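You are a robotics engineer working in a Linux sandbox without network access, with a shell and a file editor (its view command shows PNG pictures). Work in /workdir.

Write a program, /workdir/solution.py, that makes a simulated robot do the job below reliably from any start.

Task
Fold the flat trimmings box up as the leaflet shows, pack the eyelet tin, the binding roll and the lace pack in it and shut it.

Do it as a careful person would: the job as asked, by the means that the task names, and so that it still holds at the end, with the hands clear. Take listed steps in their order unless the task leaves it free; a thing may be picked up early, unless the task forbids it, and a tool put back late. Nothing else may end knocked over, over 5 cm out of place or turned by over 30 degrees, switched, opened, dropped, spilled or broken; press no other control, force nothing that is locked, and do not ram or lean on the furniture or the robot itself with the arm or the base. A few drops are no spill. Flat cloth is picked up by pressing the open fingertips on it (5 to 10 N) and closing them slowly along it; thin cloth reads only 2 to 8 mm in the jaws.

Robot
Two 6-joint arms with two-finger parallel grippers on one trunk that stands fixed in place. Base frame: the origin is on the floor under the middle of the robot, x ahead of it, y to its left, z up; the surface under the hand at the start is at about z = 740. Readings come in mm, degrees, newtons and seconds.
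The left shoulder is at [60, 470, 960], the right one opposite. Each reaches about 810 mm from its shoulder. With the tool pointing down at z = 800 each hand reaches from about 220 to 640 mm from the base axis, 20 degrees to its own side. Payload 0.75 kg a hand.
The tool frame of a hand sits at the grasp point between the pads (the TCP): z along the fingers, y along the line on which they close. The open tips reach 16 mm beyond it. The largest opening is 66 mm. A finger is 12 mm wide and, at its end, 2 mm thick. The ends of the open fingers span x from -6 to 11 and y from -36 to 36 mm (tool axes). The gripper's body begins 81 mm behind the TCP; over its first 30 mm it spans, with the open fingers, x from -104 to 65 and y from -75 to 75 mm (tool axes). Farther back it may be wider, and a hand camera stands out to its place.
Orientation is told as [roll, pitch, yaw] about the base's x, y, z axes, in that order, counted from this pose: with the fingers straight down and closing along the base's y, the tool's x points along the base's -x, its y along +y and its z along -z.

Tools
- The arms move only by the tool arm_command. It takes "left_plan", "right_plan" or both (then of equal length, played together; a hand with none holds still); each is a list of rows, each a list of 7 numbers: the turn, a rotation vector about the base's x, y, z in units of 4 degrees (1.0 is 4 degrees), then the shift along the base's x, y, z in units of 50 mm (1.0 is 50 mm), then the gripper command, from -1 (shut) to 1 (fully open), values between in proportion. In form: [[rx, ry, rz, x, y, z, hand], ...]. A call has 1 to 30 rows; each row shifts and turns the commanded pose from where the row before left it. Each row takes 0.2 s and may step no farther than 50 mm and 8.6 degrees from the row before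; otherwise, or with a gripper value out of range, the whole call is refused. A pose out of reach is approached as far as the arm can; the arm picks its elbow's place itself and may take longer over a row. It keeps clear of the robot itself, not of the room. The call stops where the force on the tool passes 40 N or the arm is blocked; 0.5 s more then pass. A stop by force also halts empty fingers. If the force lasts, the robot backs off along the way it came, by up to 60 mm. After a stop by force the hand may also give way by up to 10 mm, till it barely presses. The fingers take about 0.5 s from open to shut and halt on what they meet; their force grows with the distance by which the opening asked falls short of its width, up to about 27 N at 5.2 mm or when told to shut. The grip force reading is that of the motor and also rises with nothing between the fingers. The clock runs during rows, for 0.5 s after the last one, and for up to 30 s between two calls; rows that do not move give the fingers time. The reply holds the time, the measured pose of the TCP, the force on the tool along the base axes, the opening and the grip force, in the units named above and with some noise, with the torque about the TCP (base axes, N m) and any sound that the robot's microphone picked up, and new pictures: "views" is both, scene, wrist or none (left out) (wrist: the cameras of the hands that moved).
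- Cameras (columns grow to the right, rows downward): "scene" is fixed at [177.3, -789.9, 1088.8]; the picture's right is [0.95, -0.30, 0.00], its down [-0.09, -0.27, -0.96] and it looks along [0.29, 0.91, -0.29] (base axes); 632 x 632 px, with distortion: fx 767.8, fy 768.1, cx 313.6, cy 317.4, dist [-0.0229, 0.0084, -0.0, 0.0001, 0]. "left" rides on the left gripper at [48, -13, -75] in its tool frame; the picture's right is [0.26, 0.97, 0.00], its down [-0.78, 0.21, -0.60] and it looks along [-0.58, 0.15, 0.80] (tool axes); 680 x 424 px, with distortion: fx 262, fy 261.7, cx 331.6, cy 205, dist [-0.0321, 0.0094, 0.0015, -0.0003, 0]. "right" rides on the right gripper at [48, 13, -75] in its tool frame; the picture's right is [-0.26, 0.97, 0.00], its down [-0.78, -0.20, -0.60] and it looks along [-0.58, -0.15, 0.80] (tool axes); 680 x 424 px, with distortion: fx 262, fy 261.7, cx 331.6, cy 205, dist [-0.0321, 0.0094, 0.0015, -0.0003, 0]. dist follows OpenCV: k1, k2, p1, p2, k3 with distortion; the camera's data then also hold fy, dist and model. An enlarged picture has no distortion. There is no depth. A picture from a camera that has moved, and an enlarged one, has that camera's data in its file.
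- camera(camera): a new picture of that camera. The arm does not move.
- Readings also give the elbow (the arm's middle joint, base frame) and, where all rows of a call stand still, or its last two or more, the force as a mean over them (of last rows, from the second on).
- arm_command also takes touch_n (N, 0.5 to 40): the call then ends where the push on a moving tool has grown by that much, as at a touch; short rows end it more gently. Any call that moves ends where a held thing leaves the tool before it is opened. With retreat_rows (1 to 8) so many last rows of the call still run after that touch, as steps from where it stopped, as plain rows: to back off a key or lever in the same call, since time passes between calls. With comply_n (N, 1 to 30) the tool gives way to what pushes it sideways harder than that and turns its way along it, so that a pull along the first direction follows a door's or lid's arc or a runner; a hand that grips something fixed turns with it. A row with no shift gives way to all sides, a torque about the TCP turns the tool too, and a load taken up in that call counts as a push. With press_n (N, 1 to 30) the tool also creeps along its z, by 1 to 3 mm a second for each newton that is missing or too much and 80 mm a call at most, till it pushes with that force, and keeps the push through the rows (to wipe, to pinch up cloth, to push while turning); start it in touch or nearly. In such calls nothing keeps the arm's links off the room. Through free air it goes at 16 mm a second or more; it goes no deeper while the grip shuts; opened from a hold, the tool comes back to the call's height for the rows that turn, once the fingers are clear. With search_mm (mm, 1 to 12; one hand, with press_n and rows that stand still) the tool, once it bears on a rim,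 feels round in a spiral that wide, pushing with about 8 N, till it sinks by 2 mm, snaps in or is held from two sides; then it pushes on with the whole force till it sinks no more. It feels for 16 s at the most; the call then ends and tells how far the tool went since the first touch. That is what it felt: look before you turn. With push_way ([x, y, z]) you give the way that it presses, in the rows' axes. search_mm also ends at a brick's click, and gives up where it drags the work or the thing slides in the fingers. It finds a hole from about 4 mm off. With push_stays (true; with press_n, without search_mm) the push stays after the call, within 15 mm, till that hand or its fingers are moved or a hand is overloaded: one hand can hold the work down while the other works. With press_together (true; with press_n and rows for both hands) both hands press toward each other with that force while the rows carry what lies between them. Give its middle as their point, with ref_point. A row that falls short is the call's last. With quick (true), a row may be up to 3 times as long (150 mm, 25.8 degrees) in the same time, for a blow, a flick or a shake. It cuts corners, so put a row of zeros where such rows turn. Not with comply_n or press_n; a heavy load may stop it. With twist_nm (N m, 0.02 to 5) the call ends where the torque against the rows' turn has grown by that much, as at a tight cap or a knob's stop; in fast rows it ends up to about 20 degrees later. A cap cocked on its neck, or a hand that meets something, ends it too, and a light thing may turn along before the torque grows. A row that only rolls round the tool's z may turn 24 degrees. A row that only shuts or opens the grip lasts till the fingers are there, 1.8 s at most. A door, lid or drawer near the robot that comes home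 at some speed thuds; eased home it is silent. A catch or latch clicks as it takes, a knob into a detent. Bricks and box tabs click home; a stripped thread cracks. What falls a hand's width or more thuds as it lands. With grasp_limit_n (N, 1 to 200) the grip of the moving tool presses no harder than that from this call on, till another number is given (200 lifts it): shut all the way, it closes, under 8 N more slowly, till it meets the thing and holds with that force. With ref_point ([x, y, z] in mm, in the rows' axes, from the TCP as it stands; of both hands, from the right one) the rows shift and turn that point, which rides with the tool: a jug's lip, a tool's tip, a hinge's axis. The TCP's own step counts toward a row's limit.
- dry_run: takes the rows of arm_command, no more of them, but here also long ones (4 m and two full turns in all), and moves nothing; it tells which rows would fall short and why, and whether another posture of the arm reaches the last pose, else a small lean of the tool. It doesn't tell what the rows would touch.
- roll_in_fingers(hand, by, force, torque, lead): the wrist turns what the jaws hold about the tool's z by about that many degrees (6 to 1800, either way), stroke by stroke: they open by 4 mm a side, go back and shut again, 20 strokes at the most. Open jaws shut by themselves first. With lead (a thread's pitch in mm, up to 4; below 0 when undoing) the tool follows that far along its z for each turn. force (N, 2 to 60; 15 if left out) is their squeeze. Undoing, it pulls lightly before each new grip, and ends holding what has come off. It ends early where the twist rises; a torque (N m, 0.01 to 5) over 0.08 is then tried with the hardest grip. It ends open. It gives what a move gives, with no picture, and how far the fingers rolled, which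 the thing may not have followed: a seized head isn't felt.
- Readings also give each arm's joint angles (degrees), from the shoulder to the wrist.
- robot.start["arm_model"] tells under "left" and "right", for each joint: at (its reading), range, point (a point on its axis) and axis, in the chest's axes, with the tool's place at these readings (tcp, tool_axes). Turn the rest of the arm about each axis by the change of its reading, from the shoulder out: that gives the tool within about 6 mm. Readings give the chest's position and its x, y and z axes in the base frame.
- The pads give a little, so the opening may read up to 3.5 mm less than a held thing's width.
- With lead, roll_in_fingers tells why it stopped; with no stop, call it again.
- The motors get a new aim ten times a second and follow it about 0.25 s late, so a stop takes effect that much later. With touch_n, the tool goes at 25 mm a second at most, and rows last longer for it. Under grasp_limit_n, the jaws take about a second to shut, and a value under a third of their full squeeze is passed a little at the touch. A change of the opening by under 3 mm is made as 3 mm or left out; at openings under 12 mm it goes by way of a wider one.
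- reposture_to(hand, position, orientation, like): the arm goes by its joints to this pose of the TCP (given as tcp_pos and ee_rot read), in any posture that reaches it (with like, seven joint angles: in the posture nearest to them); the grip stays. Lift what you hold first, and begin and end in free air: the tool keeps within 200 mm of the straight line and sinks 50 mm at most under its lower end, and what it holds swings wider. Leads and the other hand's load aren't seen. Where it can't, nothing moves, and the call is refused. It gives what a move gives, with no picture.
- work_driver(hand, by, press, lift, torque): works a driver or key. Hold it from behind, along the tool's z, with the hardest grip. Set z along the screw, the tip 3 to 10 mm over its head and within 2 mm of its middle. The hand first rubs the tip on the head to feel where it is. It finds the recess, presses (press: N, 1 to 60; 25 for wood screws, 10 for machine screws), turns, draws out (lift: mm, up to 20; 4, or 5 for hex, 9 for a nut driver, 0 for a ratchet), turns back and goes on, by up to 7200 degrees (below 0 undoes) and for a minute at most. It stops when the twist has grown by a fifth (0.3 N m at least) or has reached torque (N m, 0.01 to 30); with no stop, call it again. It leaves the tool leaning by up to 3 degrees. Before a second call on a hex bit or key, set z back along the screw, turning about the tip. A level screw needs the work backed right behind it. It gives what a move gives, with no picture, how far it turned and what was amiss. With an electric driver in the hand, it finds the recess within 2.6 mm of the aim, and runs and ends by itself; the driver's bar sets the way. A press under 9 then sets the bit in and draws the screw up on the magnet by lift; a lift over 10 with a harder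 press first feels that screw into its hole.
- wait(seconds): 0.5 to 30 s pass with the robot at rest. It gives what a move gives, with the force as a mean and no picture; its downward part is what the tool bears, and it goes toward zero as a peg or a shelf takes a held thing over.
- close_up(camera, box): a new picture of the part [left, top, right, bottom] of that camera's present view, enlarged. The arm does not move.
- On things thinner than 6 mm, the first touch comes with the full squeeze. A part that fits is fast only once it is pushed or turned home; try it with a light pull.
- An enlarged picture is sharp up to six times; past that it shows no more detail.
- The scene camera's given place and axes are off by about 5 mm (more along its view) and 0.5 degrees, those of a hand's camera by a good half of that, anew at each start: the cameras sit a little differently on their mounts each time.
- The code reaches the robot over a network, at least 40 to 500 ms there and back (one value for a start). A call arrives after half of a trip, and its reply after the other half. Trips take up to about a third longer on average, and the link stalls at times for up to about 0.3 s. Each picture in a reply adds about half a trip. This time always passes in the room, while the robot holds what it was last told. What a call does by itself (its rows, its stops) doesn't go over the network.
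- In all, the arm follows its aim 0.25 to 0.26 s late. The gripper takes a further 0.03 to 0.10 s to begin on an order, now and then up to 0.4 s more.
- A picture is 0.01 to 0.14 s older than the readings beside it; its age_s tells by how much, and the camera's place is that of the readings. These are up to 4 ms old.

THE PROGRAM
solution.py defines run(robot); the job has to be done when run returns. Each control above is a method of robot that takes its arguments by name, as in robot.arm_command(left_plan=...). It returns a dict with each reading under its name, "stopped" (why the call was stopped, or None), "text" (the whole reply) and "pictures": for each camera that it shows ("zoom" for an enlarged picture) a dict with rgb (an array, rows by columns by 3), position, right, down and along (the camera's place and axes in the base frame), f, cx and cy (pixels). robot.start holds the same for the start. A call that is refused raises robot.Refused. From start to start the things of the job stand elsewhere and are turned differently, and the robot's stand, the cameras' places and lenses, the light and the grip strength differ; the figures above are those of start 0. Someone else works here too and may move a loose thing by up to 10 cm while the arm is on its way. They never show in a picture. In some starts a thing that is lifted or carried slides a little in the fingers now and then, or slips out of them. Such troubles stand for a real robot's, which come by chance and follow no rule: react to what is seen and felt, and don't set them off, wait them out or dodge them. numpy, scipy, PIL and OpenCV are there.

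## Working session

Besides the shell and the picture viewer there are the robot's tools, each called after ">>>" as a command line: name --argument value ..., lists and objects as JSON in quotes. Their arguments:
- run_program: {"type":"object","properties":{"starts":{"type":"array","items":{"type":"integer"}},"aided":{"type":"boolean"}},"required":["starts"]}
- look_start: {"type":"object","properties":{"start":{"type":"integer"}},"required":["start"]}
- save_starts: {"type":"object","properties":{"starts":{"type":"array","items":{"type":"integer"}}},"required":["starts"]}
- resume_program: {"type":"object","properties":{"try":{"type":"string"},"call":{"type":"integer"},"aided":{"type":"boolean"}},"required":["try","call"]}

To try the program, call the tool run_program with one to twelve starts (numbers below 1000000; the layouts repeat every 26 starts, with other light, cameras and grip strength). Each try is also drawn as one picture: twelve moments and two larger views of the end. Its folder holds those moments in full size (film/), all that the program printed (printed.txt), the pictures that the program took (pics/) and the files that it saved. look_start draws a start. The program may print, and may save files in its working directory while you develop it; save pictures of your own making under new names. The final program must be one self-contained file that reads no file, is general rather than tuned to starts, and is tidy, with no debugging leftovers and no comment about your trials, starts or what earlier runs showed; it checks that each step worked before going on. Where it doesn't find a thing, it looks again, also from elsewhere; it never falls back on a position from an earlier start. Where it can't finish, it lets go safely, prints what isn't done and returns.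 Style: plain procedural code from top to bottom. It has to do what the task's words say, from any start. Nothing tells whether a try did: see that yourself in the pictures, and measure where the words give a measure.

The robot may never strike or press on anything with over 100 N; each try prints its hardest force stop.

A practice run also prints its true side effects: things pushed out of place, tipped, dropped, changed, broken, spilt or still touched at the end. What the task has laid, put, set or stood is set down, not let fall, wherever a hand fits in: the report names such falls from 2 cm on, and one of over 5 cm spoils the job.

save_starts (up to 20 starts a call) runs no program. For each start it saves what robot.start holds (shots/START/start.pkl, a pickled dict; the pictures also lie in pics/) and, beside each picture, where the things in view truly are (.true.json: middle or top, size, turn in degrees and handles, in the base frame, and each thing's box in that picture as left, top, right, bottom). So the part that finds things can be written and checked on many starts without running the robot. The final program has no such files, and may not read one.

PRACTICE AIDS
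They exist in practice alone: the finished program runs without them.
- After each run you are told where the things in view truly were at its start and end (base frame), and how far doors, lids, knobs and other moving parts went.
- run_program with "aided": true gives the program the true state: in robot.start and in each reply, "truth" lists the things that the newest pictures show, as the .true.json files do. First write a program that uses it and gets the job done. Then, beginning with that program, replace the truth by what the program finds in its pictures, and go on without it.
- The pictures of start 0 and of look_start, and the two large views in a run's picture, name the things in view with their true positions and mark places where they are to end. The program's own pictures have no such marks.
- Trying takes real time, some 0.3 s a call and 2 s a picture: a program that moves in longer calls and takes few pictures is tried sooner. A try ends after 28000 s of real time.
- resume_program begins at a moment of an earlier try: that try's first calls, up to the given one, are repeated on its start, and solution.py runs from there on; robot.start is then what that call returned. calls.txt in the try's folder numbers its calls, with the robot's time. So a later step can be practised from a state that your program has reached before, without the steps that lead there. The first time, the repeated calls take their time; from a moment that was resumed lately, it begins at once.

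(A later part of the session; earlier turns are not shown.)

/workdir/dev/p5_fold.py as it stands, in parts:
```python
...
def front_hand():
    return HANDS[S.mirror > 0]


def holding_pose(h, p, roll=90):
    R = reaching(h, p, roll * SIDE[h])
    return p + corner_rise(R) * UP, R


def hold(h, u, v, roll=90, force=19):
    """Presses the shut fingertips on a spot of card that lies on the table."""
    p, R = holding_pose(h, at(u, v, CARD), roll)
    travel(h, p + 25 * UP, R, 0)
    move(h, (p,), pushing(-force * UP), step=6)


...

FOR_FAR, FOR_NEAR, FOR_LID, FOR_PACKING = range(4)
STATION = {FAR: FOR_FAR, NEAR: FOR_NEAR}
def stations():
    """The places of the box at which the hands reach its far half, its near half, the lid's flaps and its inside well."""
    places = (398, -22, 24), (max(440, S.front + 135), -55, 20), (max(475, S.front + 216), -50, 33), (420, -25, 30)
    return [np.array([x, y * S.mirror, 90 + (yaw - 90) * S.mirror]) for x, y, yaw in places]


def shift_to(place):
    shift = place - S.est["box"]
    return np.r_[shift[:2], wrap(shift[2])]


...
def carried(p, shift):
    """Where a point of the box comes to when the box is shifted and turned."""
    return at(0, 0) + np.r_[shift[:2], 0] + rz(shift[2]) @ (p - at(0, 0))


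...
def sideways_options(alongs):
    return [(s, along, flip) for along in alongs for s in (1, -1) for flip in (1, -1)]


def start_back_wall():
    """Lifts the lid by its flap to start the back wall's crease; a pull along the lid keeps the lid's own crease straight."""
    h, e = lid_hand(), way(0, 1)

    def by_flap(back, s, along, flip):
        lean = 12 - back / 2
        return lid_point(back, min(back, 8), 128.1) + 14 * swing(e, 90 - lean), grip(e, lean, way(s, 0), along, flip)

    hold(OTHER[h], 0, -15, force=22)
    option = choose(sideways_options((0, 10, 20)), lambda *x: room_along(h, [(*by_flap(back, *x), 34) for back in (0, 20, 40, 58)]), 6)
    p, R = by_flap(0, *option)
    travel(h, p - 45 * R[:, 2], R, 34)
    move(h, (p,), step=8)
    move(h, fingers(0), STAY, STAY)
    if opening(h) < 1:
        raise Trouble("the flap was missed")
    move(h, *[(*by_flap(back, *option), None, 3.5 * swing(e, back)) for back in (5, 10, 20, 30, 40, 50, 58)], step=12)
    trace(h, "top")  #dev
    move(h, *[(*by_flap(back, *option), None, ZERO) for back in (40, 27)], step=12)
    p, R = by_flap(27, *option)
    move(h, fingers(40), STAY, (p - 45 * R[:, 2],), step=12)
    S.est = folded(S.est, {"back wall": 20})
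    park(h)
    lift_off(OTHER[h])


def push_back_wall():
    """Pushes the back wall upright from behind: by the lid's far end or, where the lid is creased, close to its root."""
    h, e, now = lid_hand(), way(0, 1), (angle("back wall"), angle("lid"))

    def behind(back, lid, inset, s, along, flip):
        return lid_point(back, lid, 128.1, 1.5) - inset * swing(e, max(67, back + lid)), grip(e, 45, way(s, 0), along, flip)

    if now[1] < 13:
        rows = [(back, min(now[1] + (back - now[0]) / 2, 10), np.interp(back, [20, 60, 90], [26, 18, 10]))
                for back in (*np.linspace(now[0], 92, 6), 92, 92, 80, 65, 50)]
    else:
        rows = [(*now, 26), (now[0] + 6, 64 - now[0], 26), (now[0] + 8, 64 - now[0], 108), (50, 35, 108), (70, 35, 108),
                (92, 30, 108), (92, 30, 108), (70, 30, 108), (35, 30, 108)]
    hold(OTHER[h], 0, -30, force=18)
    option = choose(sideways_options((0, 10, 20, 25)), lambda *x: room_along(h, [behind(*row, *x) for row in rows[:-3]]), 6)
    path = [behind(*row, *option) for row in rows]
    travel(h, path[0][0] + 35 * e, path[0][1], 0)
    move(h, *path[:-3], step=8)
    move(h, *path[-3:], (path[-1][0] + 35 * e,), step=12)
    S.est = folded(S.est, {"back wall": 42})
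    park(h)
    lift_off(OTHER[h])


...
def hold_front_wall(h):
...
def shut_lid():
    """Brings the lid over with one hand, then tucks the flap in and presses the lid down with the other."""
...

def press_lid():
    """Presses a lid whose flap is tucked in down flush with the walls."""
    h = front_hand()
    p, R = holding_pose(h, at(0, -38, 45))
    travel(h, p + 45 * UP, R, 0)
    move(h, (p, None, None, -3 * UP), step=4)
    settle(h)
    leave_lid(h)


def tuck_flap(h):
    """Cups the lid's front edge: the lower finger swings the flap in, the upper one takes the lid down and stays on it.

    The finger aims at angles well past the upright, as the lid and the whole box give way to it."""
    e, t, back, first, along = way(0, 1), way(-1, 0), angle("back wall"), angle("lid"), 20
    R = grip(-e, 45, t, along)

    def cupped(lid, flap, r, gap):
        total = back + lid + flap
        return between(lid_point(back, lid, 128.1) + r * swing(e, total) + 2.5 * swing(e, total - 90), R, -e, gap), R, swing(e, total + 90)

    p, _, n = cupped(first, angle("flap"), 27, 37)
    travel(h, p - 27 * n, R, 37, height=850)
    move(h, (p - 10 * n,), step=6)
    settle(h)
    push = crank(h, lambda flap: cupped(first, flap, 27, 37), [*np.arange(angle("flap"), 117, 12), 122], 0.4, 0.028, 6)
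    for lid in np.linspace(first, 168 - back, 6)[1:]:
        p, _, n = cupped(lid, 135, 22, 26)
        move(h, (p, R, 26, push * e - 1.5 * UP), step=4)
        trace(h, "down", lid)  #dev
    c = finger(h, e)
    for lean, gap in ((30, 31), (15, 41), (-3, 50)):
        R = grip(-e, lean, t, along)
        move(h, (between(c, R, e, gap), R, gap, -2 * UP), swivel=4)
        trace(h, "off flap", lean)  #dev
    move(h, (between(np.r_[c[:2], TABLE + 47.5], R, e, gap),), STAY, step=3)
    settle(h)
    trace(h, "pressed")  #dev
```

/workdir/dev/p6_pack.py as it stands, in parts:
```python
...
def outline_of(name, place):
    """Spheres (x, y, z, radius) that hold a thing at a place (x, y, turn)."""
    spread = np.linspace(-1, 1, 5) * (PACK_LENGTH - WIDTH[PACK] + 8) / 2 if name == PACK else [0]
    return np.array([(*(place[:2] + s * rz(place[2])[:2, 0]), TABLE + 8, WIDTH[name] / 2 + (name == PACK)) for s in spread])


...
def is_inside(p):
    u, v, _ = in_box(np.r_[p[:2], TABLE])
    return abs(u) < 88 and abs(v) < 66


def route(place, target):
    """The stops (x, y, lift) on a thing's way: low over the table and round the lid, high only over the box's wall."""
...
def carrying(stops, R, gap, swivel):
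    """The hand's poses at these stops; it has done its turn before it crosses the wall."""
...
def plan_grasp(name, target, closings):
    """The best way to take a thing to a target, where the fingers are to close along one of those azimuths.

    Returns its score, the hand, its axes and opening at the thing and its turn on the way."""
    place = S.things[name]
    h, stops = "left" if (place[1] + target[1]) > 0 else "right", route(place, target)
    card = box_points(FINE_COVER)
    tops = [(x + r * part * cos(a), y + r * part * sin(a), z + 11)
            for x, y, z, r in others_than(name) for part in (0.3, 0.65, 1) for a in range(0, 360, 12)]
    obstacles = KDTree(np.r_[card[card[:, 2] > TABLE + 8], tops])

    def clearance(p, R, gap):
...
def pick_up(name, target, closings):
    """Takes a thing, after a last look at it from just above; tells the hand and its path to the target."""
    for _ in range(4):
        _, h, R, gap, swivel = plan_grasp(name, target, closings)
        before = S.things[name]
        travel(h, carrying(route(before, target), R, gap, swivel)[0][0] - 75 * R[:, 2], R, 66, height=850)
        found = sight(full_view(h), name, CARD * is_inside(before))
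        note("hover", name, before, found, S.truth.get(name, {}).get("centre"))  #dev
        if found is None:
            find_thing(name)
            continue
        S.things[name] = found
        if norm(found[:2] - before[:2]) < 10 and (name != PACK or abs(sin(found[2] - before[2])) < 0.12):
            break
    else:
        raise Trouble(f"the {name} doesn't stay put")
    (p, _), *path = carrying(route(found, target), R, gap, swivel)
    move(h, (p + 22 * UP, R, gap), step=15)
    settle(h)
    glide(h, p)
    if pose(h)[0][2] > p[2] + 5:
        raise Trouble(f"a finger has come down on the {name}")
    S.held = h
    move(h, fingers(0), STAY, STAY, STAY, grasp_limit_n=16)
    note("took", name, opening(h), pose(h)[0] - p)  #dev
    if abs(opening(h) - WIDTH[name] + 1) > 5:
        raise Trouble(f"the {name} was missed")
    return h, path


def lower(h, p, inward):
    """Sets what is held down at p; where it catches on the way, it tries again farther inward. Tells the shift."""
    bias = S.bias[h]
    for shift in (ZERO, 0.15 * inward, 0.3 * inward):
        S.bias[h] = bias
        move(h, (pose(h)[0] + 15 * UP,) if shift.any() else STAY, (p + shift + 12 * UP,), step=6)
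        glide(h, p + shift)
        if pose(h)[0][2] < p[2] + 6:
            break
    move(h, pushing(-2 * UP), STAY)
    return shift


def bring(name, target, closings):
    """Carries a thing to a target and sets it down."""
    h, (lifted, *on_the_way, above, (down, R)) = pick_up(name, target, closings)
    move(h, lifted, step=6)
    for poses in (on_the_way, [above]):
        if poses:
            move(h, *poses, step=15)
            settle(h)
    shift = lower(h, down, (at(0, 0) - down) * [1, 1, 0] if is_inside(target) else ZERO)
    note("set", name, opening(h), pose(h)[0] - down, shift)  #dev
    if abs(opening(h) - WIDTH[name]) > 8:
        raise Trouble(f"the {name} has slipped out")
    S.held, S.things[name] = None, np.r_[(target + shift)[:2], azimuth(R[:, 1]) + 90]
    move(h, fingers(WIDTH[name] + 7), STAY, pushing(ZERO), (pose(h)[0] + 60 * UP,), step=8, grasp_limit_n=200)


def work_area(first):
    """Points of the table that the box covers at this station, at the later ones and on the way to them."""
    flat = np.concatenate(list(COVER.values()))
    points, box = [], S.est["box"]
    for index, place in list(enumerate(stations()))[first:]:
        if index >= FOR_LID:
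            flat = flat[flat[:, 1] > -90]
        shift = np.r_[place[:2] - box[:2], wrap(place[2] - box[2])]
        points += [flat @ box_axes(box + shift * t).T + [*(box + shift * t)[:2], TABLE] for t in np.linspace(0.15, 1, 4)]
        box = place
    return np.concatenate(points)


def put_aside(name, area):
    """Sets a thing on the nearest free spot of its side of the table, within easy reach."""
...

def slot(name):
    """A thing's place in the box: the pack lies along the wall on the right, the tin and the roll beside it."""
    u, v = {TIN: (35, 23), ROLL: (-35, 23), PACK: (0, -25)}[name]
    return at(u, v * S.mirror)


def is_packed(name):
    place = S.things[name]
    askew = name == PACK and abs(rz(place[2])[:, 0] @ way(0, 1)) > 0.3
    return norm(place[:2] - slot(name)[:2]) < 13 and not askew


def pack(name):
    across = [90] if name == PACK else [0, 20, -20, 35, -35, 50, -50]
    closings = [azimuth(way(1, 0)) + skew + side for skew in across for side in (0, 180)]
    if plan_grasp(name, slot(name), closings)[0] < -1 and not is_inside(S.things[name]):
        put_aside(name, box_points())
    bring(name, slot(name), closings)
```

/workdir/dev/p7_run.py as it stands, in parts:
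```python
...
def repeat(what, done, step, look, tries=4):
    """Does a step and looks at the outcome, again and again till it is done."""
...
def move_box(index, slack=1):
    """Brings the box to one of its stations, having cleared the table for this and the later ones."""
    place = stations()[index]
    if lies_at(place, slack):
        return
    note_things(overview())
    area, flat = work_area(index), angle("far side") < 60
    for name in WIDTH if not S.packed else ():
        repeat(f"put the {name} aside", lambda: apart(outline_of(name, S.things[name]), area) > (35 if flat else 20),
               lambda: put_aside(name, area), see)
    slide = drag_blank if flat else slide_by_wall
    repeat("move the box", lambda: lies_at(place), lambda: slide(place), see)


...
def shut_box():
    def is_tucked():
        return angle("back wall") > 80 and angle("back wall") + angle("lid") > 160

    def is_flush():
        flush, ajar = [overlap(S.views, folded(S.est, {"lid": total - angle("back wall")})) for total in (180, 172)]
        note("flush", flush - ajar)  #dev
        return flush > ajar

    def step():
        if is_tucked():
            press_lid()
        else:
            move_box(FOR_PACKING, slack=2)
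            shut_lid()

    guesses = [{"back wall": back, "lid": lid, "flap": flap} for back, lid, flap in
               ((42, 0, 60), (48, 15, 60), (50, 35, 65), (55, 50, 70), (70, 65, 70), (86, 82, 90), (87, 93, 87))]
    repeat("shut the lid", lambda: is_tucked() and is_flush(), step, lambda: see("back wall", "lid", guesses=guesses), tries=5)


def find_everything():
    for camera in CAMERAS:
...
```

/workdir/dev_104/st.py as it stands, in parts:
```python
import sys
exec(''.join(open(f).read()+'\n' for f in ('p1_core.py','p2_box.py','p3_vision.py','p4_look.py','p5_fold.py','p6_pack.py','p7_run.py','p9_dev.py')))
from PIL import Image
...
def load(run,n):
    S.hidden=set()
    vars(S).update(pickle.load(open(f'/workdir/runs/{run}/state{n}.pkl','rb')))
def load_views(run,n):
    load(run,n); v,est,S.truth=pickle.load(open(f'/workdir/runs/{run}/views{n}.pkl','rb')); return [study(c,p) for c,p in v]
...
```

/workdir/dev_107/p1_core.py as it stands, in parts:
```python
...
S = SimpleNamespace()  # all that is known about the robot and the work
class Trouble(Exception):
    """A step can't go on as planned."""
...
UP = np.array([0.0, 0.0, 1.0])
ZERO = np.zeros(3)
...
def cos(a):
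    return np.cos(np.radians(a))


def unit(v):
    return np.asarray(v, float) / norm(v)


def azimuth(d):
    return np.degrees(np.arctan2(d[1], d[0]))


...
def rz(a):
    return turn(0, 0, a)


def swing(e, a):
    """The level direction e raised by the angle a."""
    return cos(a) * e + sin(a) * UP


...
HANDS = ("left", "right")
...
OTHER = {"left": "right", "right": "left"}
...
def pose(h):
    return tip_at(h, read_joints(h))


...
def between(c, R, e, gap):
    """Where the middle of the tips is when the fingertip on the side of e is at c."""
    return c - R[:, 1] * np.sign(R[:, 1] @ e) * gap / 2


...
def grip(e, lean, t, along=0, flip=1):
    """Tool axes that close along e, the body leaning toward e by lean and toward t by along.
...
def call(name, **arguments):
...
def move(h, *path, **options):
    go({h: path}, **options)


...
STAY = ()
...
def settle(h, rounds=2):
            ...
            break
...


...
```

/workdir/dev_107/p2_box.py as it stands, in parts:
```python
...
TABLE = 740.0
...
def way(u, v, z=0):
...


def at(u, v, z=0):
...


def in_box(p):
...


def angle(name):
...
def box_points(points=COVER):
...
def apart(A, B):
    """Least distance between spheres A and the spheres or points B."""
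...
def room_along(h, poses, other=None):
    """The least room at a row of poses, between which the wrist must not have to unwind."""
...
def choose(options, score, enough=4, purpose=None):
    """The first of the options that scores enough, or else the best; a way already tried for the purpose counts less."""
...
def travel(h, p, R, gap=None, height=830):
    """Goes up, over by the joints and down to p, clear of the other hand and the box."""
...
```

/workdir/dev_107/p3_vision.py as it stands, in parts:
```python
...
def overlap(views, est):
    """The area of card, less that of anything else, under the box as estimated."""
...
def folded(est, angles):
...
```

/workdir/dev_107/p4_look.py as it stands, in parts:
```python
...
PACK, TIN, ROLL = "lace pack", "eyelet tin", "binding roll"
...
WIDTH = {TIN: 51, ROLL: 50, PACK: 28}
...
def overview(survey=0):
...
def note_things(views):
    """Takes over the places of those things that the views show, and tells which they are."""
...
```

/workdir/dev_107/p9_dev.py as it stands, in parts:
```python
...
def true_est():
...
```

```bash
cd /workdir; cut -c1-170 runs/108_start54/log.txt; cat /tmp/j1.out /tmp/j2.out
```

```text
0 resume 107_start54 399 870.0 870.0
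399 == lock the front wall
405 l [0 0 2] [ 0 -143 14] [ 0 -111 46] err [0 -1 -3] g 44.9 fw=38 wt=44 iw=7 ns=86 fs=90 nfe=88 ffe=88 [397 21 156]
407 l [0 0 3] [ 1 -131 23] [ 1 -99 55] err [1 -1 -2] g 44.9 fw=48 wt=54 iw=9 ns=86 fs=90 nfe=88 ffe=88 [398 21 156]
409 l [0 0 2] [ 2 -113 30] [ 2 -81 62] err [2 4 1] g 44.9 fw=60 wt=60 iw=10 ns=86 fs=90 nfe=88 ffe=88 [398 21 156]
411 l [0 0 2] [ 3 -102 32] [ 3 -71 64] err [3 2 1] g 44.9 fw=65 wt=64 iw=11 ns=86 fs=90 nfe=88 ffe=88 [398 21 156]
413 l [0 0 2] [ 1 -93 27] [ 2 -61 58] err [1 -2 -2] g 44.9 fw=68 wt=78 iw=14 ns=86 fs=90 nfe=88 ffe=88 [398 21 156]
415 l 3.0 [ 1 -73 32] [ 1 -50 55] err [1 -2 -1] g 32.6 fw=91 wt=65 iw=13 ns=87 fs=90 nfe=94 ffe=93 [398 21 156]
417 l 1.0 [ 2 -73 26] [ 2 -50 49] err [2 -2 -2] g 33.0 fw=91 wt=80 iw=14 ns=88 fs=90 nfe=94 ffe=94 [398 21 156]
419 l 0.6 [ 2 -73 24] [ 2 -48 46] err [2 -2 -1] g 33.0 fw=91 wt=86 iw=15 ns=90 fs=90 nfe=92 ffe=92 [398 21 156]
421 l 2.7 [ 3 -73 25] [ 3 -46 44] err [3 -2 3] g 32.6 fw=91 wt=90 iw=16 ns=90 fs=90 nfe=92 ffe=92 [398 21 156]
423 l 6.5 [ 4 -72 23] [ 4 -44 40] err [4 -1 5] g 32.6 fw=91 wt=94 iw=19 ns=90 fs=90 nfe=92 ffe=92 [398 21 156]
425 l 9.0 [ 4 -72 19] [ 4 -42 32] err [4 -1 3] g 32.6 fw=91 wt=98 iw=28 ns=90 fs=90 nfe=91 ffe=91 [398 21 156]
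427 l 6.7 [ 1 -72 11] [ 2 -40 20] err [1 -1 -3] g 33.3 fw=91 wt=98 iw=42 ns=90 fs=90 nfe=90 ffe=90 [398 21 156]
429 l 3.2 [ 1 -72 8] [ 1 -39 12] err [1 -1 -4] g 33.7 fw=90 wt=98 iw=46 ns=90 fs=90 nfe=90 ffe=90 [398 21 156]
431 l 1.9 [ 2 -72 7] [ 2 -38 7] err [2 0 -2] g 33.7 fw=90 wt=98 iw=45 ns=90 fs=90 nfe=90 ffe=90 [398 21 156]
433 l pinch 0 [-2 -72 7] [-2 -51 7] err [-2 4 -2] g 21.8 fw=88 wt=87 iw=75 ns=90 fs=90 nfe=90 ffe=90 [397 21 156]
435 l pinch 0 [-1 -72 8] [-1 -64 8] err [-1 -2 -1] g 8.2 fw=90 wt=71 iw=109 ns=90 fs=90 nfe=90 ffe=90 [397 21 156]
440 l dragged 2 [-2 -72 6] [-2 -64 6] err [-1 0 -4] g 8.8 fw=90 wt=84 iw=96 ns=90 fs=90 nfe=90 ffe=90 [398 21 156]
444 l dragged 2 [-5 -73 6] [-5 -64 6] err [-3 0 -4] g 8.8 fw=90 wt=87 iw=94 ns=90 fs=90 nfe=90 ffe=90 [398 21 156]
451 doubts (near front ear far front ear)
451 see agree 0.87 [396.6 24.6 156.2] [-1.4 3.6 0.2] fw=90 wt=88 iw=92 nfe=77/90 ffe=92
58 -1 lid 3 (420, -25, 30) [(35, -23), (-35, -23), (0, 25)] 0 [('eyel', 3.0, 30, 125), ('bind', 3.0, 10, 140), ('lace', np.float64(-53.4), 30, 90)]
58 -1 lid 3 (420, -25, 30) [(47, -18), (-47, -18), (0, 12)] 90 [('eyel', 3.0, 30, 110), ('bind', 3.0, 0, -140), ('lace', 3.0, 30, -180)]
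58 -1 lid 3 (410, 10, 30) [(35, -23), (-35, -23), (0, 25)] 0 [('eyel', np.float64(2.4), 38, 125), ('bind', 3.0, 10, 140), ('lace', np.float64(1.4), 25, 90)]
58 -1 lid 3 (410, 10, 30) [(47, -18), (-47, -18), (0, 12)] 90 [('eyel', 3.0, 38, 110), ('bind', 3.0, 0, -140), ('lace', 3.0, 20, -180)]
58 -1 lid 3 (400, 45, 30) [(35, -23), (-35, -23), (0, 25)] 0 [('eyel', np.float64(2.3), 38, 110), ('bind', 3.0, 20, 125), ('lace', 3.0, 10, 90)]
58 -1 lid 3 (400, 45, 30) [(47, -18), (-47, -18), (0, 12)] 90 [('eyel', np.float64(1.2), 38, 110), ('bind', 3.0, 20, 110), ('lace', 3.0, 10, -180)]
58 -1 lid 47 (420, -25, 30) [(35, -23), (-35, -23), (0, 25)] 0 [('eyel', 3.0, 30, 125), ('bind', 3.0, 10, 140), ('lace', np.float64(-53.4), 30, 90)]
58 -1 lid 47 (420, -25, 30) [(47, -18), (-47, -18), (0, 12)] 90 [('eyel', 3.0, 30, 110), ('bind', 3.0, 0, -140), ('lace', np.float64(-20.9), 20, -180)]
58 -1 lid 47 (400, 45, 30) [(35, -23), (-35, -23), (0, 25)] 0 [('eyel', np.float64(2.3), 38, 110), ('bind', 3.0, 20, 125), ('lace', np.float64(-15.2), 20, 90)]
58 -1 lid 47 (400, 45, 30) [(47, -18), (-47, -18), (0, 12)] 90 [('eyel', np.float64(1.2), 38, 110), ('bind', 3.0, 20, 110), ('lace', np.float64(-0.6), 0, 0)]
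58 -1 lid 47 (400, 70, 30) [(35, -23), (-35, -23), (0, 25)] 0 [('eyel', np.float64(-0.2), 38, 110), ('bind', np.float64(1.1), 20, 125), ('lace', np.float64(-15.1), 20, -90)]
58 -1 lid 47 (400, 70, 30) [(47, -18), (-47, -18), (0, 12)] 90 [('eyel', np.float64(-2.8), 30, 90), ('bind', 3.0, 20, 110), ('lace', np.float64(0.9), 0, -180)]
55 1 lid 0 (420, -25, 30) [(35, 23), (-35, 23), (0, -25)] 0 [('eyel', 3.0, 30, 0), ('bind', np.float64(2.9), 30, 0), ('lace', 3.0, 10, 90)]
55 1 lid 0 (410, 10, 30) [(35, 23), (-35, 23), (0, -25)] 0 [('eyel', 3.0, 20, 0), ('bind', 3.0, 20, 0), ('lace', np.float64(2.6), 20, 90)]
55 1 lid 0 (400, 45, 30) [(35, 23), (-35, 23), (0, -25)] 0 [('eyel', 3.0, 10, 0), ('bind', 3.0, 10, 0), ('lace', np.float64(2.6), 20, 90)]
55 1 lid 0 (400, 70, 30) [(35, 23), (-35, 23), (0, -25)] 0 [('eyel', 3.0, 0, 130), ('bind', 3.0, 0, 160), ('lace', np.float64(2.0), 25, 90)]
55 1 lid 47 (420, -25, 30) [(35, 23), (-35, 23), (0, -25)] 0 [('eyel', np.float64(-13.8), 10, 20), ('bind', np.float64(-7.3), 10, 20), ('lace', 3.0, 10, 90)]
55 1 lid 47 (420, -25, 30) [(35, -20), (-35, -20), (0, 28)] 0 [('eyel', np.float64(-5.6), 30, 50), ('bind', np.float64(-7.1), 30, 35), ('lace', np.float64(-11.1), 30, 90)]
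55 1 lid 47 (410, 10, 30) [(35, 23), (-35, 23), (0, -25)] 0 [('eyel', np.float64(-9.5), 10, 0), ('bind', np.float64(-7.3), 10, 20), ('lace', np.float64(2.6), 20, 90)]
55 1 lid 47 (410, 10, 30) [(35, -20), (-35, -20), (0, 28)] 0 [('eyel', np.float64(1.4), 20, 20), ('bind', np.float64(1.4), 20, 20), ('lace', np.float64(-11.1), 30, 90)]
55 1 lid 47 (400, 45, 30) [(35, 23), (-35, 23), (0, -25)] 0 [('eyel', np.float64(-1.4), 0, 0), ('bind', np.float64(-0.6), 0, -20), ('lace', np.float64(2.6), 20, 90)]
55 1 lid 47 (400, 45, 30) [(35, -20), (-35, -20), (0, 28)] 0 [('eyel', 3.0, 20, 20), ('bind', 3.0, 20, 20), ('lace', np.float64(-9.7), 38, 90)]
55 1 lid 47 (400, 70, 30) [(35, 23), (-35, 23), (0, -25)] 0 [('eyel', np.float64(0.5), 10, 145), ('bind', np.float64(0.5), 10, 145), ('lace', np.float64(2.0), 25, 90)]
55 1 lid 47 (400, 70, 30) [(35, -20), (-35, -20), (0, 28)] 0 [('eyel', 3.0, 20, 20), ('bind', 3.0, 20, 20), ('lace', np.float64(-9.7), 38, 90)]
```

```bash
cd /workdir/dev; python3 - <<'E'
def sub(f,*pairs):
    s=open(f).read()
    for a,b in pairs:
        assert s.count(a)==1,(f,a,s.count(a))
        s=s.replace(a,b)
    open(f,'w').write(s)
sub('p5_fold.py',
('FOR_FAR, FOR_NEAR, FOR_LID, FOR_PACKING = range(4)','FOR_FAR, FOR_NEAR, FOR_LID, FOR_PACKING, FOR_STEEP_LID = range(5)'),
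('''    """The places of the box at which the hands reach its far half, its near half, the lid's flaps and its inside well."""
    places = (398, -22, 24), (max(440, S.front + 135), -55, 20), (max(475, S.front + 216), -50, 33), (420, -25, 30)''',
'''    """The places of the box at which the hands reach its far half, its near half, the lid's flaps and its inside well.

    At the last one the hand on the lid's side reaches in upright, past a lid that stands steeply."""
    places = (398, -22, 24), (max(440, S.front + 135), -55, 20), (max(475, S.front + 216), -50, 33), (420, -25, 30), (400, 52, 30)'''),
('''    hold(OTHER[h], 0, -15, force=22)
    option = choose(sideways_options((0, 10, 20))''','''    hold(OTHER[h], 0, -15, force=26)
    option = choose(sideways_options((0, 10, 20))'''),
('''    move(h, *[(*by_flap(back, *option), None, 3.5 * swing(e, back)) for back in (5, 10, 20, 30, 40, 50, 58)], step=12)
''','''    move(h, *[(*by_flap(back, *option), None, 5 * e + back / 12 * UP) for back in (5, 10, 20, 30, 40, 50, 58)], STAY, STAY, step=12)
'''),
('''    hold(OTHER[h], 0, -30, force=18)
''','''    if S.packed:
        hold_front_wall(OTHER[h])
    else:
        hold(OTHER[h], 0, -30, force=22)
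'''),
('''        move(h, (p, R, 26, push * e - 1.5 * UP), step=4)
''','''        take_lid_down(h, p, R, 26, push * e - 1.5 * UP)
'''),
('''    move(h, (between(np.r_[c[:2], TABLE + 47.5], R, e, gap),), STAY, step=3)
    settle(h)
''','''    for z in (56, 46.5):
        take_lid_down(h, between(np.r_[c[:2], TABLE + z], R, e, gap))
    settle(h)
'''),
('''def tuck_flap(h):''','''def take_lid_down(h, p, *rest):
    move(h, (p, *rest), step=4)
    if pose(h)[0][2] > p[2] + 8:
        raise Trouble("the lid doesn't go down")


def tuck_flap(h):'''),
('''    p, R = holding_pose(h, at(0, -38, 45))
    travel(h, p + 45 * UP, R, 0)
    move(h, (p, None, None, -3 * UP), step=4)
    settle(h)
''','''    p, R = holding_pose(h, at(0, -38, 42))
    travel(h, p + 45 * UP, R, 0)
    for z in (16, 8, 0):
        take_lid_down(h, p + z * UP)
    settle(h)
    call("wait", seconds=10)
'''))
sub('p6_pack.py',
('''    (p, _), *path = carrying(route(found, target), R, gap, swivel)
''','''    S.tried[name].append(round(np.degrees(np.arccos(-R[2, 2]))))
    (p, _), *path = carrying(route(found, target), R, gap, swivel)
'''),
('''    """The best way to take a thing to a target, where the fingers are to close along one of those azimuths.

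    Returns its score,''','''    """The best way to take a thing to a target, where the fingers are to close along one of those azimuths.

    A lean of the hand that has failed counts less. Returns the score,'''),
('''def lower(h, p, inward):
    """Sets what is held down at p; where it catches on the way, it tries again farther inward. Tells the shift."""
    bias = S.bias[h]
    for shift in (ZERO, 0.15 * inward, 0.3 * inward):''','''def lower(h, p, shifts):
    """Sets what is held down at p; where it catches on the way, it tries again with these shifts. Tells the shift."""
    bias = S.bias[h]
    for shift in (ZERO, *shifts):'''),
('''    shift = lower(h, down, (at(0, 0) - down) * [1, 1, 0] if is_inside(target) else ZERO)
''','''    inward = unit((at(0, 0) - down) * [1, 1, 0])
    shift = lower(h, down, (4 * R[:, 1], -4 * R[:, 1]) if name == PACK else (6 * inward, 12 * inward))
'''),
('''    S.held, S.things[name] = None, np.r_''','''    S.held, S.tried[name], S.things[name] = None, [], np.r_'''),
('list(enumerate(stations()))[first:]','list(enumerate(stations()))[first:FOR_STEEP_LID]'),
)
s=open('p6_pack.py').read(); a=s.index('def slot(name)')
s=s[:a]+'''def slot(name):
    """A thing's place in the box. The pack lies in line with the right arm, so that the hand can lean along it."""
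    if S.mirror > 0:
        return at(*{TIN: (35, 23), ROLL: (-35, 23), PACK: (0, -25)}[name])
    return at(*{TIN: (47, -18), ROLL: (-47, -18), PACK: (0, 12)}[name])


def across_pack():
    return azimuth(way(0, 1) if S.mirror > 0 else way(1, 0))


def is_packed(name):
    """Whether a thing lies in its place, clear of where the lid's wings come down."""
    place = S.things[name]
    askew = name == PACK and abs(cos(place[2] - across_pack())) > 0.35
    return norm(place[:2] - slot(name)[:2]) < 14 and abs(in_box(place)[0]) < 55 and not askew


def pack(name):
    skews = [0] if name == PACK else [90, 70, -70, 55, -55, 40, -40, 20, -20, 0][::S.mirror]
    closings = [across_pack() + skew + side for skew in skews for side in (0, 180)]
    if S.mirror < 0 and name != PACK:
        closings = [closing + 90 for closing in closings]
    if plan_grasp(name, slot(name), closings)[0] < -1.5 and not is_inside(S.things[name]):
        put_aside(name, box_points())
    bring(name, slot(name), closings)
'''
s=s.replace('''    skews = [0] if name == PACK else [90, 70, -70, 55, -55, 40, -40, 20, -20, 0][::S.mirror]
    closings = [across_pack() + skew + side for skew in skews for side in (0, 180)]
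    if S.mirror < 0 and name != PACK:
        closings = [closing + 90 for closing in closings]
''','''    skews = [0] if name == PACK else [90, 70, -70, 55, -55, 40, -40]
    closings = [across_pack() + skew + side for skew in skews for side in (0, 180)]
''')
open('p6_pack.py','w').write(s)
sub('p7_run.py',
('''    note_things(overview())
    area, flat = work_area(index), angle("far side") < 60
    for name in WIDTH if not S.packed else ():
        repeat(f"put the {name} aside", lambda: apart(outline_of(name, S.things[name]), area) > (35 if flat else 20),
               lambda: put_aside(name, area), see)
''','''    flat = angle("far side") < 60
    if angle("back wall") < 30 and not S.packed:
        note_things(overview())
        area = work_area(index)
        for name in WIDTH:
            repeat(f"put the {name} aside", lambda: apart(outline_of(name, S.things[name]), area) > (35 if flat else 20),
                   lambda: put_aside(name, area), see)
'''),
('''    note_things(overview())
    for _ in range(3):''','''    move_box(FOR_STEEP_LID if angle("back wall") + angle("lid") > 62 else FOR_PACKING, slack=2)
    note_things(overview())
    for _ in range(3):'''),
('''            press_lid()
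        else:
            move_box(FOR_PACKING, slack=2)
            shut_lid()
''','''            press_lid()
            return
        move_box(FOR_PACKING, slack=2)
        if angle("back wall") < 28:
            push_back_wall()
        else:
            shut_lid()
'''),
('guesses=guesses), tries=5)\n\n\ndef find_e','guesses=guesses), tries=7)\n\n\ndef find_e'),
)
E
cat > /tmp/a.py <<'E'
exec(open('st.py').read())
import glob,os
def note(*a): pass
for run in sorted(glob.glob('/workdir/runs/107_*')+glob.glob('/workdir/runs/104_*')):
    if not os.path.isdir(run): continue
    run=os.path.basename(run); L=[l for l in open(f'/workdir/runs/{run}/log.txt') if 'flush' in l]
    if not L: continue
    V=load_views(run,int(L[-1].split()[0])); t=true_est()
    o=np.array([overlap(V,folded(S.est,{'lid':k-angle('back wall')})) for k in range(170,187,2)])
    print(run,round(t['back wall'][0]+t['lid'][0],1),round(angle('back wall')+angle('lid'),1),(o-o.max()).round())
E
python3 /tmp/a.py
```

```text
104_start27 181.5 177.3 [-4658. -2845. -1136.  -311.     0.   -26.   -26.   -26.   -26.]
104_start30 180.9 177.2 [-3137. -1862.  -639.  -209.   -26.     0.   -49.  -131.  -244.]
104_start32 182.1 177.7 [-3446. -2126.  -861.  -227.   -81.    -4.    -4.    -4.     0.]
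104_start33 181.2 174.7 [-2631. -1475.  -549.   -59.     0.  -114.  -108.  -104.   -58.]
104_start35 182.9 178.0 [-5455. -3587. -1768.  -563.     0.   -10.   -10.   -10.   -10.]
104_start36 182.0 177.6 [-3110. -1835.  -640.  -223.   -23.    -4.    -4.    -2.     0.]
104_start37 181.5 178.0 [-3341. -2029.  -821.  -389.   -91.   -11.   -11.     0.    -1.]
104_start41 182.1 175.0 [-3322. -2088.  -836.  -160.   -13.    -5.     0.    -1.    -1.]
107_start55 182.3 177.5 [-4661. -2930. -1310.  -490.     0.  -176.  -239.  -331.  -388.]
107_start57 174.9 174.8 [-2953. -1580.  -317.     0.  -262.  -311.  -312.  -312.  -312.]
107_start58 179.7 179.7 [-3742. -2502. -1190.  -511.  -204.    -6.    -3.    -2.     0.]
107_start60 179.2 177.7 [-5396. -3529. -1672.  -620.   -15.     0.     0.     0.     0.]
107_start64 180.9 178.3 [-5157. -3317. -1583.  -692.     0.  -143.  -184.  -306.  -359.]
107_start65 182.7 177.9 [-5460. -3569. -1729.  -670.     0.   -92.  -147.  -242.  -283.]
107_start66 181.4 179.2 [-3642. -2343. -1033.  -347.  -109.     0.     0.     0.     0.]
107_start67 181.2 179.6 [-3401. -2045.  -773.  -318.  -139.    -4.    -4.    -4.     0.]
```

```bash
cd /workdir/dev; python3 - <<'E'
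def sub(f,*pairs):
    s=open(f).read()
    for a,b in pairs:
        assert s.count(a)==1,(f,a,s.count(a))
        s=s.replace(a,b)
    open(f,'w').write(s)
sub('p7_run.py',
('''        flush, ajar = [overlap(S.views, folded(S.est, {"lid": total - angle("back wall")})) for total in (180, 172)]
''','''        slack = 4 if len(presses) < 2 else 8  # the creases may lift a lid a little, however often it is pressed
        flush, ajar = [overlap(S.views, folded(S.est, {"lid": total - angle("back wall")})) for total in (179.5, 179.5 - slack)]
'''),
('''            press_lid()
            return
''','''            presses.append(angle("lid"))
            press_lid()
            return
'''),
('''    guesses = [{"back wall": back, "lid": lid, "flap": flap} for''','''    presses = []
    guesses = [{"back wall": back, "lid": lid, "flap": flap} for'''))
E
cat fake.py | head -80; cat > /tmp/a.py <<'E'
exec(open('st.py').read())
for run,n in (('107_start63',726),('107_start65',681)):
    load(run,n)
    for a,b in ((FOR_PACKING,FOR_STEEP_LID),(FOR_STEEP_LID,FOR_PACKING)):
        S.est['box']=stations()[a]; shift=shift_to(stations()[b]); S.idle=set(HANDS)
        h, p, e, t = front_hand(), at(0, -65.7, 25), way(0, -1), way(-1, 0)
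        print(run,[(along,flip,round(room_along(h, [(p, R:=grip(e, 0, t, along, flip), 30), (carried(p, shift), rz(shift[2]) @ R, 30)]),1)) for along in (20, 25, 30, 35, 40) for flip in (1,-1)])
E
python3 /tmp/a.py; (timeout 280 python3 -u fake.py '[2]' q grasp | tail -22 | cut -c1-150) & timeout 280 python3 -u fake.py '[0]' q grasp | tail -22| cut -c1-150; wait
```

```text
import sys, json, glob, inspect
exec(''.join(open(f).read()+'\n' for f in ('p1_core.py','p2_box.py','p3_vision.py','p4_look.py','p5_fold.py','p6_pack.py','p7_run.py','p9_dev.py')))
QUIET=len(sys.argv)>2 and sys.argv[2]=='q'
def note(*a):
    if not QUIET: print(S.calls,*[plain(x) for x in a])
    elif a[0] in SHOW: print('|',S.what,*[plain(x) for x in a],end=' ')
    if a[0]=='==': S.what=''.join(w[0] for w in a[1].split())
SHOW=('choose','travel','TROUBLE','GAVE UP')+tuple(sys.argv[3].split(',')) if len(sys.argv)>3 else ('choose','travel','TROUBLE','GAVE UP')
if len(sys.argv)>4: exec(sys.argv[4])
def save(force=False): pass
def report(*a): pass
def call(name,**k):
    S.calls+=1; S.rows+=len(k.get('left_plan',k.get('right_plan',[])))
    if name=='arm_command' and 'seat_tabs' in stack(): S.clicks=1
    return {'stopped':None}
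def stack():
    f=sys._getframe(); n=[]
    while f: n.append(f.f_code.co_name); f=f.f_back
    return n
def read_joints(h): return joints_for(h,*S.goal[h][:2])
def opening(h):
    n=stack()
    if S.gap[h]>0: return S.gap[h]
    if 'lift_edge' in n: return 45
    if 'pick_up' in n or 'bring' in n:
        f=sys._getframe()
        while 'name' not in f.f_locals: f=f.f_back
        return WIDTH[f.f_locals['name']]-1
    return 3
def overview(survey=0):
    for h in HANDS: park(h,survey)
    S.pics+=3; return []
def see(*a,**k): overview(); S.views=[]
def note_things(v): return S.things
def full_view(c): S.pics+=1
def close_view(*a): S.pics+=1
def overlap(v,e): return e['lid'][0]
def fit_views(*a): return True
def sight(v,name,*a): return S.things[name]
def find_everything():
    T={x['name']:x for f in glob.glob(f'../shots/{I}/pics/*.true.json') for x in json.load(open(f))['things']}
    for h in HANDS:
        S.goal[h]=[home(h),DOWNWARD,ZERO]; S.bias[h]=np.zeros(6); S.command[h]=read_joints(h)
    overview()
    b=T['flat trimmings box']; S.est['box']=np.array([*b['centre'][:2],b['yaw']]); S.mirror=1 if abs(b['yaw'])<90 else -1
    S.front=TABLES.get(I,(260,0))[0]; S.ends=[TABLES.get(I,(260,20))[1]+s*430 for s in (-1,1)]
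    S.things={n:np.array([*T[n]['centre'][:2],T[n]['yaw']]) for n in WIDTH if n in T}
    print(I,S.mirror,end=' '); overview()
TABLES={2:(214,-46),3:(268,0),8:(314,100),11:(264,-4),14:(316,-50),15:(314,-47)}
for I in eval(sys.argv[1]):
    S.calls=S.rows=S.pics=0; S.stage=0; RP={h+'_gripper_force':0 for h in HANDS}; S.what=''; t=time.time()
    run(SimpleNamespace(start=RP))
    if not QUIET: print('calls',S.calls,'rows',S.rows,'pics',S.pics,'cpu',round(time.time()-t))
107_start63 [(20, 1, np.float64(5.2)), (20, -1, np.float64(5.6)), (25, 1, np.float64(6.7)), (25, -1, np.float64(7.1)), (30, 1, np.float64(3.5)), (30, -1, np.float64(2.8)), (35, 1, np.float64(-2.1)), (35, -1, np.float64(-2.6)), (40, 1, np.float64(-4.1)), (40, -1, np.float64(-4.0))]
107_start63 [(20, 1, np.float64(5.2)), (20, -1, np.float64(5.6)), (25, 1, np.float64(6.7)), (25, -1, np.float64(7.1)), (30, 1, np.float64(3.5)), (30, -1, np.float64(2.8)), (35, 1, np.float64(-2.1)), (35, -1, np.float64(-2.6)), (40, 1, np.float64(-4.1)), (40, -1, np.float64(-4.0))]
107_start65 [(20, 1, np.float64(5.3)), (20, -1, np.float64(5.7)), (25, 1, np.float64(6.8)), (25, -1, np.float64(7.1)), (30, 1, np.float64(4.9)), (30, -1, np.float64(4.2)), (35, 1, np.float64(-0.7)), (35, -1, np.float64(-1.2)), (40, 1, np.float64(-2.7)), (40, -1, np.float64(-2.6))]
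107_start65 [(20, 1, np.float64(5.3)), (20, -1, np.float64(5.7)), (25, 1, np.float64(6.8)), (25, -1, np.float64(7.1)), (30, 1, np.float64(4.9)), (30, -1, np.float64(4.2)), (35, 1, np.float64(-0.7)), (35, -1, np.float64(-1.2)), (40, 1, np.float64(-2.7)), (40, -1, np.float64(-2.6))]
2 -1 | ptbra grasp binding roll (0 1 -45 -45) 3.0 | mtb choose ((right 1 25 1)) 5.3 | ftfsu choose ((1 35 -1) (-10 -45 90)) 2.9 | mtb choose (R) 3.8 |
0 1 | ptlpa grasp lace pack (0 1 233.0 90) 3.0 | mtb choose ((left 1 25 1)) 5.3 | ftfsu choose ((1 35 -1) (-10 -45 90)) 2.9 | mtb choose (R) 3.8 | mtb
```

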